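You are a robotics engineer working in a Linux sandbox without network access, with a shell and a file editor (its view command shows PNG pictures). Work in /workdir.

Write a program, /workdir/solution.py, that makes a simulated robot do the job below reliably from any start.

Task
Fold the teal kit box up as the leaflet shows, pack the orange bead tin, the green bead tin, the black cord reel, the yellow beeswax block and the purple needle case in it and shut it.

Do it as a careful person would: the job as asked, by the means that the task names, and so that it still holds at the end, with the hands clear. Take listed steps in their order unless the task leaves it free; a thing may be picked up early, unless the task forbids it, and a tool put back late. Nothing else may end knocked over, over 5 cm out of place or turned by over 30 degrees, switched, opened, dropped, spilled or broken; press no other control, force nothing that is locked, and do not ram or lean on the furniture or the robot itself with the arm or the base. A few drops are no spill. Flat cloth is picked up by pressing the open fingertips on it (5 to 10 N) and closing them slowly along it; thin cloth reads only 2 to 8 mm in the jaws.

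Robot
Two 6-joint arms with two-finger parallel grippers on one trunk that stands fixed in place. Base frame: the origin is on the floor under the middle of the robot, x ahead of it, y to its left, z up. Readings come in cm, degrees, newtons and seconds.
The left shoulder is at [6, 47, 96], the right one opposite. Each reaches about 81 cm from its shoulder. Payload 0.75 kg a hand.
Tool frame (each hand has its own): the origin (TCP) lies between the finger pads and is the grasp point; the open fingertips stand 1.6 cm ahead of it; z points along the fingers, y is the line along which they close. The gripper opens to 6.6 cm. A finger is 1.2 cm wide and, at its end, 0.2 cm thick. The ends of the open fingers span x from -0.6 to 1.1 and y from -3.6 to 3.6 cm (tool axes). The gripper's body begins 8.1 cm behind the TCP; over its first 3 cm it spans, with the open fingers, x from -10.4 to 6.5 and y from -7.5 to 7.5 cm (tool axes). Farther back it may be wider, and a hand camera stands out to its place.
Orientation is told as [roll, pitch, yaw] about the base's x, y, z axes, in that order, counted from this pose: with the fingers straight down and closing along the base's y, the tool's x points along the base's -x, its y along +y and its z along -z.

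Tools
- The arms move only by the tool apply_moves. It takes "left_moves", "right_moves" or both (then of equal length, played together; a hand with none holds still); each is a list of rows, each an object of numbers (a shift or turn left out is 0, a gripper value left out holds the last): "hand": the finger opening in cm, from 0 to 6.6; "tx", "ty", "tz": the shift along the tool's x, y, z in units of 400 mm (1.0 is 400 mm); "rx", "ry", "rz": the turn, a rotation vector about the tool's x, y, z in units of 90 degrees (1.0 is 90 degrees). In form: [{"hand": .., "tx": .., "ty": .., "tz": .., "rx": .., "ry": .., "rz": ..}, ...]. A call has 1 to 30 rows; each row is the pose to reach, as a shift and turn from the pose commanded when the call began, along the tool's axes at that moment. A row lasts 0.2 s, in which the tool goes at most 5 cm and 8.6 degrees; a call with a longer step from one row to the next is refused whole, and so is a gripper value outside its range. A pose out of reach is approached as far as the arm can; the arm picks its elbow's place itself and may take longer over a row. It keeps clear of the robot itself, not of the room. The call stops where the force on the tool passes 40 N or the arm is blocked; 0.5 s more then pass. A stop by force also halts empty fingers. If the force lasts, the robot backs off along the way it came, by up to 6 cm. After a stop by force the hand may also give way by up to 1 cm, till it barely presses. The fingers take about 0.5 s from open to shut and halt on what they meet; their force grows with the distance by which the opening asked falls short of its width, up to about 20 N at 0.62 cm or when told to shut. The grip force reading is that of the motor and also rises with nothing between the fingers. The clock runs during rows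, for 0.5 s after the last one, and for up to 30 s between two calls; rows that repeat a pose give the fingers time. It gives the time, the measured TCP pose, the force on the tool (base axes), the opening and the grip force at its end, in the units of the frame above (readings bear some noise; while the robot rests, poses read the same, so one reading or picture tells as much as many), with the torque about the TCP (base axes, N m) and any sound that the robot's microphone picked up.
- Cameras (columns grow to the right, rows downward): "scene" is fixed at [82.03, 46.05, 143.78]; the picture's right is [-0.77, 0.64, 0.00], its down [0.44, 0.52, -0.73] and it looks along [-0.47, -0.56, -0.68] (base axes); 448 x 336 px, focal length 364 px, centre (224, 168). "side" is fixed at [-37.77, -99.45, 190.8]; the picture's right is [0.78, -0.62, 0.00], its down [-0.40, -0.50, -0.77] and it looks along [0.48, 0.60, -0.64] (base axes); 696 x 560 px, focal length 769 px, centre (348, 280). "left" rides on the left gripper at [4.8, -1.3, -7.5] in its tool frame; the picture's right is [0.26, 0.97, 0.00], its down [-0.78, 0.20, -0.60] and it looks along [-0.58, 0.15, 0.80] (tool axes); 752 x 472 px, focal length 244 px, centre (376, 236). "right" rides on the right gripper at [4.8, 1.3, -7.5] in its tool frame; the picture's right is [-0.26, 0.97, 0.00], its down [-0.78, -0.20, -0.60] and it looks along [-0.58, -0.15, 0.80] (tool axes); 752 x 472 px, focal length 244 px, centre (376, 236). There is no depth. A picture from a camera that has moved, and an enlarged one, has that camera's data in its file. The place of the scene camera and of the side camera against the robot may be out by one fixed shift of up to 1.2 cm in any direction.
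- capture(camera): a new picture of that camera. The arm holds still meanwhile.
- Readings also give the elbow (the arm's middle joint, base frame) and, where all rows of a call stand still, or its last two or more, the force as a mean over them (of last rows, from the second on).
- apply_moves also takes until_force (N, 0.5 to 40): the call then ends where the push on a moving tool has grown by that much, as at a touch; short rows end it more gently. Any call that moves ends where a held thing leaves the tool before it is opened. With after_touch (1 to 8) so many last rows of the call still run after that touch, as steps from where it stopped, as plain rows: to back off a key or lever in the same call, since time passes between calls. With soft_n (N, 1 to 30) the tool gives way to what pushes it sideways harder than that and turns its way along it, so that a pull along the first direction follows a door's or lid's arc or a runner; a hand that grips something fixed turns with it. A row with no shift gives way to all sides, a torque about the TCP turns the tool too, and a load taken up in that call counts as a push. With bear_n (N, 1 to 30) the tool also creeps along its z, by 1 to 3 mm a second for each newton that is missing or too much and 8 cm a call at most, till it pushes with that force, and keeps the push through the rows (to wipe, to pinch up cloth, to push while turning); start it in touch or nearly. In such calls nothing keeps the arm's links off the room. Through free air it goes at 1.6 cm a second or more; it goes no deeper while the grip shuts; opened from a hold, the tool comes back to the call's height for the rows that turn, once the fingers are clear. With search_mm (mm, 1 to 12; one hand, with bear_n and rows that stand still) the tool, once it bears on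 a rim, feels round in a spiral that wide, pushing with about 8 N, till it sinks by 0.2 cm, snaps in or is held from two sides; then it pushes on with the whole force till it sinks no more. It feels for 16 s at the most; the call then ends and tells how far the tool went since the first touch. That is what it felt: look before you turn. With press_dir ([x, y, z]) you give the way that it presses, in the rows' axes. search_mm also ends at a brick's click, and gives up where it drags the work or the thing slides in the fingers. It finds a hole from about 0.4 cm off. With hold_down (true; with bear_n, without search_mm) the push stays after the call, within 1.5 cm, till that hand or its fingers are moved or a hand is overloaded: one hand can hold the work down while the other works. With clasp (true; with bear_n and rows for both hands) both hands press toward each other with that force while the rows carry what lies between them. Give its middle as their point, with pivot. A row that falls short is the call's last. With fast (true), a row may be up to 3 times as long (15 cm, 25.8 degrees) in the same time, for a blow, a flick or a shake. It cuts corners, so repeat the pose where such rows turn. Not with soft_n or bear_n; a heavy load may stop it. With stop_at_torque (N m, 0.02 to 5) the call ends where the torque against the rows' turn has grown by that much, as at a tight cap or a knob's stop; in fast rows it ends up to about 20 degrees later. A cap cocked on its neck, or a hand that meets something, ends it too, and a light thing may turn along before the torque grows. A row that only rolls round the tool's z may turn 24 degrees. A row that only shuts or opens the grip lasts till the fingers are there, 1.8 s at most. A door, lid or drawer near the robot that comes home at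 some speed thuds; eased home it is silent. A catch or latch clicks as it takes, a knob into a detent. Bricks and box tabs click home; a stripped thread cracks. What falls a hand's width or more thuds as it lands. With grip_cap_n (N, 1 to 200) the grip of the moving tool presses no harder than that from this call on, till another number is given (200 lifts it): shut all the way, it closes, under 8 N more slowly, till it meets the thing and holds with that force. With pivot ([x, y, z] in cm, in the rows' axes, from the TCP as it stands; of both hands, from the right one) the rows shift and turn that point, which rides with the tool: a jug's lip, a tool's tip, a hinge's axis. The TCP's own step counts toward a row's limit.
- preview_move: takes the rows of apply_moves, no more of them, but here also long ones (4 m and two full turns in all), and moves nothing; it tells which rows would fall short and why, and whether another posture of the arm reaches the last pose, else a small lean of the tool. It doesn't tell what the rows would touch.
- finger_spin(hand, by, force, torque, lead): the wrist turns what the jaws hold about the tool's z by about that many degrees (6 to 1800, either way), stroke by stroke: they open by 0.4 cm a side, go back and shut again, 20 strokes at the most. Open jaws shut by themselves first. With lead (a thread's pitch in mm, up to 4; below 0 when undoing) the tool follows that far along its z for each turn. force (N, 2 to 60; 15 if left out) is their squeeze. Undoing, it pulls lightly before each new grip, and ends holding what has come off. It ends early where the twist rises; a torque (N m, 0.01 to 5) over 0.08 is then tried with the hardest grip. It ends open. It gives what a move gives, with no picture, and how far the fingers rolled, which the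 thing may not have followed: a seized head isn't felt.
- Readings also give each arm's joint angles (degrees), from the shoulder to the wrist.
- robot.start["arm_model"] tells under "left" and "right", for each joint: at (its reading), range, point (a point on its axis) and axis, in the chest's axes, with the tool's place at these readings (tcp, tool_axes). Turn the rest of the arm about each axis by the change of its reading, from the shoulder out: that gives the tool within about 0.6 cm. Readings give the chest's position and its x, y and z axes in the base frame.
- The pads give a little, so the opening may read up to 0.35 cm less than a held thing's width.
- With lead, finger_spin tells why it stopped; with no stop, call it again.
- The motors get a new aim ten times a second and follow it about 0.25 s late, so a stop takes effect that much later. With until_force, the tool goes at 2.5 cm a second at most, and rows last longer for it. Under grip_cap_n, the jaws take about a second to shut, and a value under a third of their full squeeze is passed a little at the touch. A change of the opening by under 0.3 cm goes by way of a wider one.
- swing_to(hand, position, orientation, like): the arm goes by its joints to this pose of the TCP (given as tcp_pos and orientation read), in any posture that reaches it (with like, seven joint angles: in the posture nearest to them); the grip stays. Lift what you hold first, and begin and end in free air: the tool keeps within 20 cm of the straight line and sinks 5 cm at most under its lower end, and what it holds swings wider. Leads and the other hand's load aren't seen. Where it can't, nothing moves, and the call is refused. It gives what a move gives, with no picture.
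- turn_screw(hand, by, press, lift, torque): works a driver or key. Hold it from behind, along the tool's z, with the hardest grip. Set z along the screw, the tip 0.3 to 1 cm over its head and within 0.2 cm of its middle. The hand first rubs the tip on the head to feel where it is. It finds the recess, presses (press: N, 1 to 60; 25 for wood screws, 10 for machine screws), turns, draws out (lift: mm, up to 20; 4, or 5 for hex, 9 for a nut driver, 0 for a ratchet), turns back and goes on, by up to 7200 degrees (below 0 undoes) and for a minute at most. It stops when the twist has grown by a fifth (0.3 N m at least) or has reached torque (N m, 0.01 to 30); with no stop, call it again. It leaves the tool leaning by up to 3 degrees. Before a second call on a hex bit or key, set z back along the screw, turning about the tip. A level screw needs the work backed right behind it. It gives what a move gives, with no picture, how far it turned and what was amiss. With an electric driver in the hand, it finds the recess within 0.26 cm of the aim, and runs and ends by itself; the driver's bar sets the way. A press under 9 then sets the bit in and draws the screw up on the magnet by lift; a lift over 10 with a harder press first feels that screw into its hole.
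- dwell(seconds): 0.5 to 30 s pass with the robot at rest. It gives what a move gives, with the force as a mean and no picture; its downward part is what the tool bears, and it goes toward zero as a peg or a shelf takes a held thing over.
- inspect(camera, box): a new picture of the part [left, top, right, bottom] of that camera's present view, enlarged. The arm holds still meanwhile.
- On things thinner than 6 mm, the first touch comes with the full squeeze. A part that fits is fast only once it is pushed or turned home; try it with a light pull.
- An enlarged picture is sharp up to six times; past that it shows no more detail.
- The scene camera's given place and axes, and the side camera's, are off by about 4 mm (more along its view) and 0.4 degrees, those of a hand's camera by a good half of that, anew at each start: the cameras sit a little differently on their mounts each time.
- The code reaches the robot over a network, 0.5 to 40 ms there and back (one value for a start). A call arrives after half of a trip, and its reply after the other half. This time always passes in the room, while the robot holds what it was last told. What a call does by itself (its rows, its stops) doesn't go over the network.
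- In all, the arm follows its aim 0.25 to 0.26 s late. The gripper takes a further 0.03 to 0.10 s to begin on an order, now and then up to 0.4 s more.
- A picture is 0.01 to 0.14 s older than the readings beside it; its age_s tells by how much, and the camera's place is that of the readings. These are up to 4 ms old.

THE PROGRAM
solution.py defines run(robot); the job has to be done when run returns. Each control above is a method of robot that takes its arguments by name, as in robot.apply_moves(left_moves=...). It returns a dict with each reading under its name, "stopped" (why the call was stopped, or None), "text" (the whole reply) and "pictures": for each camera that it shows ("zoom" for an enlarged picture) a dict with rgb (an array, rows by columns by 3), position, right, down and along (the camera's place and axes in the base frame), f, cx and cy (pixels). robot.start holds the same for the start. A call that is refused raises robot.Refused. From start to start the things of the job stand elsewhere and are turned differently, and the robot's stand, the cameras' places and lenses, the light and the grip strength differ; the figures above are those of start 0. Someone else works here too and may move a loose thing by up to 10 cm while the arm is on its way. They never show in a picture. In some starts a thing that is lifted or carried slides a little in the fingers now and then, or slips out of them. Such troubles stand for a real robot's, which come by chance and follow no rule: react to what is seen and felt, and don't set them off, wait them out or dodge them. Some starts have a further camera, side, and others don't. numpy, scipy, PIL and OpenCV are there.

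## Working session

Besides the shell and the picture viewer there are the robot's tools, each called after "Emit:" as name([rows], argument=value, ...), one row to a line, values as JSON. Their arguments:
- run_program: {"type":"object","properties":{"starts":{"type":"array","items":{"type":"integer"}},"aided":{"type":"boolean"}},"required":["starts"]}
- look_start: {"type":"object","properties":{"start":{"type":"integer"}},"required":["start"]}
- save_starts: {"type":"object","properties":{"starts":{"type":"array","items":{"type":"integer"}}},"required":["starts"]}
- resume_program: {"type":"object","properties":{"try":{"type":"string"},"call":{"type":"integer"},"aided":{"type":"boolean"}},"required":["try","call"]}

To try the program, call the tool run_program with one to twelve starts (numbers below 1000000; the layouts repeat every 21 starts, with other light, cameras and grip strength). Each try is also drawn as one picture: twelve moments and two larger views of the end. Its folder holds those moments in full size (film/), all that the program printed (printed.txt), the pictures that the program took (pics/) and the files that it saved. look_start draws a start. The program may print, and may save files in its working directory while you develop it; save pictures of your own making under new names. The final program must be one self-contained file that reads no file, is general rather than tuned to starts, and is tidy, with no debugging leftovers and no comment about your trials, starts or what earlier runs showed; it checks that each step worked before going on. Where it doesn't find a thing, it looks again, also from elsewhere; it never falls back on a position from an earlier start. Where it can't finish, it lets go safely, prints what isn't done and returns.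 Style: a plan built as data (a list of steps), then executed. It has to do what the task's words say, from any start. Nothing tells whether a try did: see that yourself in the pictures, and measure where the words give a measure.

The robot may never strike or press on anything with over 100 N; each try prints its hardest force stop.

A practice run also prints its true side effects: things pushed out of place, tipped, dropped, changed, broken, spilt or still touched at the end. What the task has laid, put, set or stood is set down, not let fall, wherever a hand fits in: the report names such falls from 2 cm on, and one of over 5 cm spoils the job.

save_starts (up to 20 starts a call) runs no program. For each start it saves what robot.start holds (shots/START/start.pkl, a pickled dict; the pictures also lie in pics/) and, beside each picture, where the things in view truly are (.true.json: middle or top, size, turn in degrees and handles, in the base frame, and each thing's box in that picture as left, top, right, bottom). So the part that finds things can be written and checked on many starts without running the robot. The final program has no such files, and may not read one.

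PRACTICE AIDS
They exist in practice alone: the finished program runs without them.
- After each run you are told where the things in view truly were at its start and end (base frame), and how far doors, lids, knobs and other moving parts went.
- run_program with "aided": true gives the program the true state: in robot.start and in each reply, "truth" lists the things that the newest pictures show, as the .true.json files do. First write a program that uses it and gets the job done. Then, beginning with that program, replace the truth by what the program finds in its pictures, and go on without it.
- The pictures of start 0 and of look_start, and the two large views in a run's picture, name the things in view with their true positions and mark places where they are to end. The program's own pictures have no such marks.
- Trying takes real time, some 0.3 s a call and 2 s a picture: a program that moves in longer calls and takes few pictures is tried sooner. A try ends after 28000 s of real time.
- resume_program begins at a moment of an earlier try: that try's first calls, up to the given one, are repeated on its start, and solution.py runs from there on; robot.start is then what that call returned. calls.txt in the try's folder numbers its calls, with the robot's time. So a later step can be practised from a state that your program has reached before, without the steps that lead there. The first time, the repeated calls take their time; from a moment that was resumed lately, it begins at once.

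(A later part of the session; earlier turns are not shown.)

```bash
cd /workdir && wc -l src/* && cat src/d_tasks.py
```

```text
  333 src/a_core.py
  336 src/b_box.py
  242 src/c_room.py
  512 src/d_tasks.py
  523 src/e_job.py
 1946 total


# ---------------------------------------------------------------- the tasks

class Section:
    """The upright plane across a crease; a spot in it is (outward from the crease, above the table).

    At a positive tilt the hand leans inward and its outer finger is the higher one.
    `flip` is 1 or -1 and tells which way round the hand is turned.
    """

    def __init__(self, box, at, out, flip):
        self.origin, self.out, self.flip = box.at(*at), box.axes @ [*out, 0], flip

    def middle(self, spot, tilt, grip=None, press=0, offset=0):
        rot = turn(np.cross(self.out, UP) * tilt) @ aim_tool(-UP, -self.out * self.flip)
        return Way(self.origin + self.out * spot[0] + UP * spot[1], rot, TIPS + Y * self.flip * offset, grip, -UP * press)

    def inner(self, spot, tilt, width, press=0):
        return self.middle(spot, tilt, width, press, width / 2)

    def outer(self, spot, tilt, width, press=0):
        return self.middle(spot, tilt, width, press, -width / 2)

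    def tips(self, arm):
        """Where the inner and the outer fingertip really are."""
        points = [arm.where(TIPS + Y * self.flip * side * arm.width / 2).point for side in (1, -1)]
        return (np.array(points) - self.origin) @ np.column_stack([self.out, UP])


def along_card(*links, face=CARD / 2):
    """The spot on the card's outer face at the end of (length, angle) links from a crease."""
    spot, direction = np.array([0, CARD / 2]), 0
    for length, angle in links:
        direction += angle
        spot = spot + length * heading(direction)
    return spot + face * heading(direction - 90)


def sprung_back(peak):
    """The angle at which a crease comes to rest after it was bent this far."""
    return 0.58 * (peak - 13)


class Task:
    """Something to be done to the box, attempted until `done` holds for what the cameras show.

    `course` gives, for each arm, the waypoints that decide where the box has to stand,
    and `outcome` the angles that the creases should have afterwards. Things in its way
    are put `ASIDE` so far from the middle of the workplace.
    """
    choices, outcome, tries = (1, -1), {}, 4
    KEEP_FREE, ASIDE = np.zeros((0, 3)), 43

    def course(self, box, choice):
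        return {}


class Fold(Task):
    """Turns a panel up and well past its goal, so that it springs back to it.

    That takes up to three goes: cracking the flat crease, turning the panel over in a pinch,
    and pressing it down farther than a pinching hand can lean.
    """
    tries, SPAN, STEEP, PINCHED = 10, 6.3, 42, 132

    def __init__(self, name, creases, at, out, length, peak, least):
        self.name, self.creases, self.at, self.out, self.length = name, creases, at, out, length
        self.peak, self.least, self.dwell = peak, least, 0
        self.outcome = dict(zip(creases, np.array([0.75, 0.25] if creases[1:] else [1]) * sprung_back(peak)))

    def angle(self, box):
        return sum(box[name] for name in self.creases)

    def done(self, job):
        return self.angle(job.box) >= self.least

    def course(self, box, flip):
        section, length, pinched = Section(box, self.at, self.out, flip), self.length, min(self.peak, self.PINCHED)
        return {'left': [section.outer((length + 1, 8), -4, self.SPAN), section.outer((length + 1, 0.3), -22, 4),
                         section.outer((length + 0.5, 0), -4, self.SPAN), section.inner((length - self.SPAN, CARD), self.STEEP, 5.6),
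                         section.outer(along_card((length - 1.6, pinched)), pinched - 90, 0.3),
                         *[section.inner((-4.8, CARD), self.STEEP, 2.5)] * (self.peak > pinched)]}

    def attempt(self, job, flip):
        section, angle = Section(job.box, self.at, self.out, flip), self.angle(job.box)
        if angle < 17:
            self.crack(job, section, angle)
            return {name: 25 * (name == self.creases[0]) for name in self.creases}
        if angle < 55 or self.peak <= self.PINCHED:
            peak = self.turn_over(job, section, angle)
        else:
            peak = self.press_over(job, section, angle)
        if peak == self.peak:
            self.least, self.dwell = self.least - 2, min(30, self.dwell + 10)
        return {name: rest * sprung_back(peak) / sprung_back(self.peak) for name, rest in self.outcome.items()}

    def crack(self, job, section, angle):
        """The inner finger holds the card down; the outer one bears on the edge and levers it up."""
        arm, span = job.left, self.SPAN
        edge = along_card((self.length, angle))[0]
        reach, tilt = edge + 0.6, -2.4
        job.travel(arm, section.outer((reach, 8), -4.5, span))
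        arm.move(section.outer((reach, 1), -4.5, span))
        arm.move(section.outer((reach, 0.15), -4.5, span), step=0.4, hold=1)
        arm.bear(section.outer((reach, 0), -4.5, span), press=2, hold=2)
        for nudge in (1.2, 0.5, 0.5, 0.5):
            if section.tips(arm)[1, 0] < edge:
                break
            arm.bear(*[section.outer((reach - nudge * t, 0), -4.5, span) for t in (0.3, 0.6, 1)], press=2, hold=2)
            reach -= nudge
        pin = (reach - span, CARD)
        arm.bear(section.outer((reach, 0), -3.4, span), section.inner(pin, tilt, span), press=10, hold=1)
        for steepest in (14, self.STEEP) if angle < 6 else (self.STEEP,):
            for _ in range(3):
                arm.bear(section.inner(pin, tilt, span), press=20, hold=3)
                step = np.diff(section.tips(arm)[:, 1])[0] + CARD - 0.02
                job.note('level', step, section.tips(arm))
                if abs(step) < 0.05:
                    break
                tilt -= np.clip(np.degrees(step / span), -1, 1)
            arm.bear(section.inner(pin, tilt, span).opened(0), press=20, hold=3, grip_cap_n=12)
            job.note('shut', section.tips(arm))
            behind = span - self.length
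            arm.bear(*[section.inner((pin[0], CARD + 0.2 * sin(max(t, 0))), t,
                                     behind * cos(t) + np.sqrt(self.length ** 2 - (behind * sin(t)) ** 2)).opened(0)
                       for t in (*(tilt + np.arange(0.7, 3, 0.7)), *np.arange(2, steepest + 2.5, 2.5))], press=20, hold=4)
            job.note('tilt', section.tips(arm))
            pin = (section.tips(arm)[0, 0], CARD)
            if steepest < self.STEEP:
                arm.bear(section.inner(pin, steepest, WIDE), section.inner(pin, tilt + 1, WIDE), press=20, hold=1)
                span = WIDE
        arm.bear(*[section.inner(pin, self.STEEP, width) for width in np.linspace(arm.width, WIDE, 4)], press=8, hold=1)
        arm.rise(9)

    def turn_over(self, job, section, angle):
        """Scoops up the raised edge, pinches the panel, turns it and eases it back."""
        arm, edge, peak = job.left, along_card((self.length, angle)), min(self.peak, self.PINCHED)
        first = np.clip(angle + 35, 68, 90)
        low, tilt = max(0.3, edge[1] - 1.9 * sin(first)), first - 90
        hold_at = self.length - (edge[1] - low) / sin(first)
        scoop = (edge[0] - (edge[1] - low) / np.tan(np.radians(first - 5)) - 0.2, low)

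        def pinched(at_angle, press=3.0):
            return section.outer(along_card((hold_at, at_angle)), at_angle - 90, 0.3, press).opened(0)

        job.travel(arm, section.outer(edge + (1.5, 6), tilt, 4))
        arm.move(section.outer((edge[0] + 1.2, edge[1] + 3), tilt, 4), section.outer((edge[0] + 1, low + 1.2), tilt, 4))
        arm.move(section.outer((edge[0] + 0.6, low), tilt, 4), section.outer(scoop, tilt, 4), step=0.4, hold=1)
        job.note('scoop', section.tips(arm))
        arm.move(*[section.outer(scoop, tilt, width) for width in (3.1, 2.2, 1.4)],
                 section.outer(np.add(scoop, (0, 0.2)), tilt, 1).opened(0), hold=1, grip_cap_n=200)
        job.note('grip', section.tips(arm))
        arm.move(*[pinched(a) for a in np.linspace(first, peak, 9)], hold=1)
        job.note('turned', section.tips(arm))
        if self.dwell and peak == self.peak:
            arm.wait(self.dwell)
        arm.move(*[pinched(a, 1) for a in np.linspace(peak, sprung_back(peak) + 8, 8)])
        arm.move(pinched(sprung_back(peak) + 8, 0).opened(4.5), hold=1)
        arm.rise(9)
        return peak

    def press_over(self, job, section, angle):
        """The inner finger holds the card down far behind the crease; the outer one closes on the panel."""
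        arm, edge = job.left, along_card((self.length, angle))
        pin = (max(edge[0] + 0.3 - WIDE, -5), CARD)
        angles = np.linspace(angle, self.peak, 80)
        edges = np.array([along_card((self.length, a)) for a in angles]) - pin
        up_pad = np.interp(angles, [angle, angle + 30], [edges[0, 1], 1.2])
        tilts = np.minimum(self.STEEP, bearing(edges.T) - np.degrees(np.arcsin(up_pad / norm(edges, axis=1))))
        by_pad = np.sum(edges.T * (heading(tilts) - 0.087 * heading(tilts + 90)), 0)
        by_tip = np.sum(edges.T * heading(angles - 90), 0) / np.maximum(0.5, cos(angles - 90 - tilts))
        widths = np.where(angles > tilts + 85, np.maximum(by_pad, by_tip), by_pad)
        rows = np.cumsum(np.maximum(abs(np.gradient(tilts)) / 2.5, abs(np.gradient(widths)) / 0.2))
        picks, narrowest = np.searchsorted(rows, np.arange(rows[-1], 0, -1)[::-1]), widths[-1] - 0.3
        grips = narrowest + np.floor(np.maximum(0, widths - 0.7 - narrowest) / 0.32) * 0.32

        above = section.outer((edge[0] + 0.6, 8), 0, WIDE)
        job.travel(arm, above)
        arm.move(above, section.outer((edge[0] + 0.6, 1.5), 0, WIDE))
        arm.move(section.inner((pin[0], 0.45), 0, WIDE), step=0.5, hold=1)
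        arm.bear(section.inner(pin, 0, WIDE), press=18, hold=3)
        arm.bear(section.inner(pin, 0, widths[0]).opened(grips[0]), press=18, hold=1, grip_cap_n=18)
        job.note('shut', section.tips(arm))
        arm.bear(*[section.inner((pin[0], CARD + 0.2 * sin(tilts[i])), tilts[i], widths[i]).opened(grips[i]) for i in picks],
                 press=18, hold=4)
        job.note('stroke', widths[-1], section.tips(arm))
        if self.dwell:
            arm.wait(self.dwell)
        pin = (section.tips(arm)[0, 0], CARD)
        arm.bear(*[section.inner(pin, tilts[-1], width) for width in np.arange(WIDE, arm.width, -0.9)[::-1]],
                 section.inner(pin, 12, WIDE), press=14, hold=1)
        arm.rise(9)
        return self.peak


class Ear(Task):
    """One fingertip stands on the base like a compass's point; the other sweeps the ear in."""
    PIVOT = (1.7, -4.0)
    SWEEP = densify([(136, 6.6, -16, 9), (105, 6.6, -16, 9), (80, 6.6, 3, 10), (76, 6.2, 6, 10), (66, 5.0, 13, 9),
                     (56, 3.7, 16, 9), (43, 2.0, 18, 8), (27, 0.6, 20, -4)], (5.1, 0.48, 5, 4.1))

    def __init__(self, side, end, least, dwell):
        self.name, self.least, self.dwell = f'{side} {end} ear', least, dwell
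        self.corner = np.array([-1 if side == 'left' else 1, -1 if end == 'front' else 1])
        self.outcome = {self.name: least + 3}

    def done(self, job):
        return job.box[self.name] >= self.least

    def ways(self, box, flip):
        inward, onward = box.axes @ X * -self.corner[0], box.axes @ Y * self.corner[1]
        pivot = box.at(*self.corner * (8.65, 6.1)) + inward * self.PIVOT[0] + onward * self.PIVOT[1]
        ways = []
        for angle, width, lean, tilt in self.SWEEP:
            out, ahead = inward * cos(angle) + onward * sin(angle), inward * sin(angle) - onward * cos(angle)
            rot = turn(np.cross(out, UP) * tilt) @ turn(np.cross(UP, ahead) * lean) @ aim_tool(-UP, -out * flip)
            ways.append(Way(pivot + UP * (0.3 + 0.6 * abs(sin(lean))), rot, TIPS + Y * flip * width / 2, width))
        return ways

    def course(self, box, flip):
        ways = self.ways(box, flip)
        return {'left': [ways[0].shifted(UP * 8), *ways[::6], ways[-1]]}

    def attempt(self, job, flip):
        arm, ways = job.left, self.ways(job.box, flip)
        begin = 0 if job.box[self.name] < 15 else min(10, int(job.box[self.name] / 9))
        job.travel(arm, ways[begin].shifted(UP * 8))
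        arm.move(ways[begin].shifted(UP * 1.5))
        arm.move(ways[begin], step=0.6, hold=1)
        arm.bear(ways[begin], press=20, hold=3)
        job.note('down', arm.where(ways[begin].tip).point - ways[begin].point)
        arm.bear(*ways[begin + 1:], press=20, hold=2)
        job.note('swept')
        if self.dwell:
            arm.wait(self.dwell)
        arm.bear(*ways[:14:-1], press=14)
        arm.rise(9)
        self.dwell = min(30, self.dwell + 12)
        return self.outcome


class SteadiedTask(Task):
    """Work for the left hand at a crease, while the right hand holds the box down from the other end."""

    def hold(self, box):
        along = box.axes @ [0, sin(self.SLANT), -cos(self.SLANT)]
        rot = max((aim_tool(along, box.axes @ X * flip) for flip in (1, -1)), key=lambda rot: rot[2, 0])
        return Way(box.at(*self.HOLD_AT), rot, TIPS - X * 0.6, 3.5)

    def section(self, box, flip):
        return Section(box, self.CREASE, (0, np.sign(self.CREASE[1])), flip)

    def course(self, box, flip):
        hold = self.hold(box)
        return {'right': [hold.shifted(UP * 4 - 3 * hold.rot[:, 2]), hold], 'left': self.left_course(self.section(box, flip))}

    def attempt(self, job, flip):
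        hold = self.hold(job.box)
        clear = hold.shifted(UP * 4 - 3 * hold.rot[:, 2])
        job.travel(job.right, clear)
        job.right.settle(hold.shifted(UP * 0.8), within=0.08, tries=4)
        job.right.move(hold.pushing(-UP * self.PRESS), hold=2)
        expected = self.work(job, self.section(job.box, flip))
        job.right.move(hold.shifted(UP * 1.5), clear)
        return expected or self.outcome


class FrontTask(SteadiedTask):
    CREASE, SLANT, PRESS = (0, -6.4), -35, 13
    CHAIN = ('front wall', 'wall top', 'inner wall')
    LEAN, PUSH_AT = -52, 3.4

    @staticmethod
    def spot(wall, top, inner, at):
        """The spot on the inner wall's outer face at a distance from its crease."""
        return along_card((4.3, wall), (0.65, top), (at, inner))

    def left_course(self, section):
        return [section.outer(spot, self.LEAN, WIDE) for spot in ((9.5, 5.5), (3.2, 1.1), (0, self.PUSH_AT))]

    def push_upright(self, job, section):
        """With the inner wall between the open fingers, the outer one pushes the front wall upright."""
        arm, wall, fingers = job.left, job.box['front wall'], heading(90 + self.LEAN)
        under = along_card((4.3, wall)) - fingers * 0.9 if wall < 38 else along_card((self.PUSH_AT, wall))
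        ways = [section.outer(under + shift, self.LEAN, WIDE) for shift in ((1.2, 0) + 6 * fingers, (1.2, 0), (0, 0))]
        job.travel(arm, ways[0], alone=False)
        arm.move(*ways, step=1.2)
        job.note('under', section.tips(arm))
        arm.move(*[section.outer(along_card((self.PUSH_AT, angle)), self.LEAN, WIDE).pushing(-section.out * (angle - 30) / 15)
                   for angle in np.linspace(max(wall, 38) + 5, 90, 9)], hold=2)
        job.note('upright', section.tips(arm))
        return ways


class RaiseFront(FrontTask):
    """Lifts the front wall by the inner wall, which stands up from its edge, and then pushes it upright."""
    name, outcome, tries, HOLD_AT = 'front wall', {'front wall': 48}, 6, (0, 3.2, CARD)

    def done(self, job):
        return job.box['front wall'] > 38

    def pinch(self, section, wall, top, total, at=2.4, grip=0):
        return section.outer(self.spot(wall, top, total - wall - top, at), total - 90, 0.3).opened(grip)

    def left_course(self, section):
        return super().left_course(section) + [self.pinch(section, 0, 50, 65), self.pinch(section, 60, 40, 106)]

    def work(self, job, section):
        arm, (wall, top, inner) = job.left, (job.box[name] for name in self.CHAIN)
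        if wall > 17:
            ways = self.push_upright(job, section)
            arm.wait(15)
            return arm.move(ways[1].shifted(UP), ways[0].shifted(UP * 2))
        total = wall + top + inner
        job.travel(arm, self.pinch(section, wall, top, total, 8).shifted(UP), alone=False)
        arm.move(*[self.pinch(section, wall, top, total, at, 3.5) for at in (6, 2.4)], hold=1)
        arm.move(self.pinch(section, wall, top, total), hold=2, grip_cap_n=200)
        job.note('grip', section.tips(arm))
        for poses in (((wall, total, 0), (25, 106, 3)), ((25, 106, 3), (62, 106, 5))):
            arm.move(*[self.pinch(section, w, top, t).pushing(-section.out * push) for w, t, push in densify(poses, (5, 6, 9))], hold=2)
            job.note('lifted', section.tips(arm))
        arm.move(*[self.pinch(section, w, top, t) for w, t in np.linspace((62, 106), (30, 30 + top + inner), 6)])
        arm.move(self.pinch(section, 30, top, 30 + top + inner, grip=4.5), hold=1)
        arm.rise(13)
        return {'front wall': 27}


class RollOver(FrontTask):
    """While the outer finger keeps the front wall upright, the inner one rolls the inner wall over the ears.

    A squeeze then snaps the tabs into their slots.
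    """
    name, outcome, HOLD_AT = 'inner wall', {'front wall': 90, 'wall top': 78, 'inner wall': 102}, (0, 4.5, CARD)
    HINGE, PRESS_AT = np.array([-0.45, 4.75]), 3.0

    def done(self, job):
        return job.box['front wall'] > 82 and job.box['wall top'] + job.box['inner wall'] > 150

    def left_course(self, section):
        return super().left_course(section) + [section.outer((0, height), 0, 3) for height in (1.5, 10)]

    def astride(self, section, direction, press):
        inner = self.HINGE + self.PRESS_AT * heading(direction)
        outer = np.array([0.05, np.interp(direction, [160, 195, 235], [3.3, 2.2, 1.7])])
        return section.inner(inner, min(-8, bearing(outer - inner)), norm(outer - inner), press)

    def work(self, job, section):
        arm, press = job.left, 5
        self.push_upright(job, section)
        arm.move(self.astride(section, 160, 1).pushing(-section.out * 3), step=0.6, angle=4, hold=1)
        for _ in range(14):
            direction = bearing(section.tips(arm)[0] - self.HINGE) % 360
            job.note('roll', direction, press, section.tips(arm))
            if direction > 225:
                break
            arm.move(self.astride(section, direction + 13, press), step=0.5, angle=4, hold=1)
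            press = min(20, press + 3 * (bearing(section.tips(arm)[0] - self.HINGE) % 360 < direction + 8))
        return self.lock(job, section)

    def lock(self, job, section):
        arm, face, top, inner = job.left, 0.05, job.box['wall top'], job.box['inner wall']
        if arm.width > 2.2:
            arm.move(section.outer((face, 1.5), -7, 1.9, 3), hold=1, grip_cap_n=200)
            job.note('narrow', section.tips(arm))
        arm.move(section.outer((face, 1.6), -6, 1.1), grip_cap_n=200)
        for tilt, height in ((-6, 1.7), (-10, 2.1), (-16, 2.4)):
            arm.move(section.middle((face - 0.5, height), tilt, 0), hold=3, grip_cap_n=200)
            job.note('squeeze', section.tips(arm))
            if arm.width < 1.15:
                break
        arm.move(section.middle((face - 0.5, 1.8), 3, 0, 4), section.middle((face - 0.5, 1.7), 0, 0, 7), hold=2)
        job.note('square', section.tips(arm))
        locked = 0.5 < arm.width < 1.15
        arm.move(section.middle((face - 0.5, 1.8), 0, 4), hold=1)
        arm.rise(12)
        return self.outcome if locked else dict(zip(self.CHAIN, (50, top, inner)))


class BackTask(SteadiedTask):
    CREASE, HOLD_AT, SLANT, PRESS = (-3, 6.4), (5.8, -6.3, 4.45), 54, 10


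class RaiseBack(BackTask):
    """Lifts the lid by its flap till the back wall stands upright, and eases it back.

    No thing may lie behind the lid by then, as it would have to be carried high over it.
    """
    name, outcome = 'back wall', {'back wall': 46, 'lid': 3}
    KEEP_FREE, ASIDE = grid_points((-39, 10), (27, 21), 3, 0).reshape(-1, 3), 0

    def done(self, job):
        return job.box['back wall'] >= 35

    @staticmethod
    def flap(section, lift, direction, at, grip=None):
        return section.middle(along_card((16.15, lift), (at, direction - lift), face=0), direction - 90, grip)

    def left_course(self, section):
        return [self.flap(section, *pose) for pose in ((0, 58, 8), (0, 58, 1.9), (46, 98, 1.9), (92, 138, 1.9))]

    def work(self, job, section):
        arm, box = job.left, job.box
        lift = bearing(along_card((4.35, box['back wall']), (11.8, box['lid'])))
        direction = max(58, box['back wall'] + box['lid'] + box['flap'])
        job.travel(arm, self.flap(section, lift, direction, 8).shifted(UP * 2), alone=False)
        arm.move(self.flap(section, lift, direction, 5.5, 3), self.flap(section, lift, direction, 1.9, 3), hold=1)
        arm.move(self.flap(section, lift, direction, 1.9, 0), hold=2)
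        job.note('grip', section.tips(arm))
        arm.move(*[self.flap(section, *pose, 1.9) for pose in np.linspace((lift, direction), (92, 138), 20)], hold=10)
        job.note('raised', section.tips(arm))
        arm.move(*[self.flap(section, *pose, 1.9) for pose in np.linspace((92, 138), (48, 101), 10)])
        arm.move(self.flap(section, 48, 101, 1.9, 4), hold=1)
        arm.move(self.flap(section, 48, 101, 8, WIDE))


class Shut(BackTask):
    """Pushes the lid over from behind, bends the flap in ahead of it and presses the lid home."""
    name, outcome = 'lid', {'back wall': 90, 'lid': 90, 'flap': 90}
    # the lid's angle, the flap's, how far from their crease the two fingers bear, the back wall's give
    TUCK = ((44, 50, 2.2, 2.2, 0), (47, 70, 2.2, 2.2, 0), (49, 90, 2.2, 2.2, 0), (51, 106, 2.1, 2.2, 0.2),
            (60, 108, 2.1, 2.5, 0.4), (68, 106, 2.1, 3.0, 0.4), (74, 104, 2.0, 3.3, 0.4))
    # the outer fingertip's spot and the hand's tilt
    HOME = ((-7.8, 6.3, 19), (-7.9, 5.9, 18), (-8.2, 5.5, 10), (-8.5, 5.1, 2), (-8.7, 4.8, -6))

    def done(self, job):
        return job.box['back wall'] > 80 and job.box['back wall'] + job.box['lid'] > 175

    @staticmethod
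    def behind(section, lift, shift=(0, 0)):
        if lift > 90:
            spot = along_card((4.35, 90), (9.6, lift - 90))
        else:
            spot = 16.2 * heading(lift) - (0.05, np.interp(lift, [35, 75], [4, 2.2]))
        return section.outer(spot + shift, np.interp(lift, [100, 130], [0, -24]), 6.4)

    @staticmethod
    def astride(section, lid, flap, on_flap, on_lid, give):
        inner = along_card((4.35, 90), (11.8, lid), (on_flap, flap)) + (give, 0)
        outer = along_card((4.35, 90), (11.8 - on_lid, lid)) + (give, 0)
        return section.middle((inner + outer) / 2, bearing(outer - inner), norm(outer - inner))

    def left_course(self, section):
        return [self.behind(section, 38, (2, 11)), *[self.behind(section, lift) for lift in (38, 90, 130)],
                *[self.astride(section, *pose) for pose in self.TUCK[::3]], section.outer((-8.7, 4.5), -6, 3.6)]

    def work(self, job, section):
        arm, box = job.left, job.box
        lift = min(85, bearing(along_card((4.35, box['back wall']), (11.8, box['lid']))) - 8)
        job.travel(arm, self.behind(section, lift, (2, 11)), alone=False)
        arm.move(self.behind(section, lift, (2, 0)))
        arm.move(*[self.behind(section, angle) for angle in np.linspace(lift, 130, 24)], hold=1)
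        job.note('over', section.tips(arm))
        for pose in self.TUCK:
            arm.settle(self.astride(section, *pose), within=0.2, tries=1)
            job.note('tuck', section.tips(arm))
        width = arm.way.grip
        for reach, height, tilt in self.HOME:
            arm.settle(section.outer((reach, height), tilt, width), within=0.25, tries=1)
            job.note('home', section.tips(arm))
        arm.move(section.outer((-8.7, 4.5), -6, width, 5), hold=2)
        arm.wait(5)
        arm.move(section.outer((-8.7, 5.8), -6, width), hold=1)
        arm.rise(16)


class Pack(Task):
    """Puts a thing in its slot, by way of a nearer spot on the table if need be."""
    tries = 7

    def __init__(self, thing):
        self.thing, self.name = thing, thing.name

    def done(self, job):
        return job.inside(self.thing)

    def attempt(self, job, _):
        x, y, angle = self.thing.slot
        slots = np.array([(*job.box.at(x, y)[:2], job.box.place[2] + angle + half, 0) for half in (0, 180)])
        if not job.transfer(self.thing, slots, CARD):
            spots = job.free_spots(self.thing, job.box.points(FACES))
            spots[:, 3] += norm(spots[:, :2] - (33, job.box.place[1] - 4), axis=1) / 2
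            if not job.transfer(self.thing, spots, 0):
                raise Trouble(f'no hand can take the {self.name}')
        return {}


def side_panel(side):
    sign = -1 if side == 'left' else 1
    return Fold(f'{side} side', [f'{side} side'], (8.65 * sign, 0), (sign, 0), 4.35, 152, 83)


def wing(side):
    sign = -1 if side == 'left' else 1
    return Fold(f'{side} wing', [f'{side} wing'], (8.2 * sign, 18), (sign, 0), 3.55, 152, 83)


def make_plan():
    """The leaflet's steps and the packing; within a step the order is free."""
    sides = ('left', 'right')
    return [
        ('raise the sides', [side_panel(side) for side in sides]),
        ('turn the ears in', [Ear(side, 'front', 72, 0) for side in sides] + [Ear(side, 'back', 82, 12) for side in sides]),
        ('crease the wall top', [Fold('wall top', ['wall top', 'inner wall'], (0, -10.7), (0, -1), 4.8, 132, 58)]),
        ('raise the front wall', [RaiseFront()]),
        ('roll the inner wall over', [RollOver()]),
        ('turn the wings and the flap in', [wing(side) for side in sides]
         + [Fold('flap', ['flap'], (0, 22.55), (0, 1), 3.6, 110, 48)]),
        ('raise the back wall', [RaiseBack()]),
        *[(f'pack the {thing.name}', [Pack(thing)]) for thing in THINGS],
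        ('shut the lid', [Shut()]),
    ]
```

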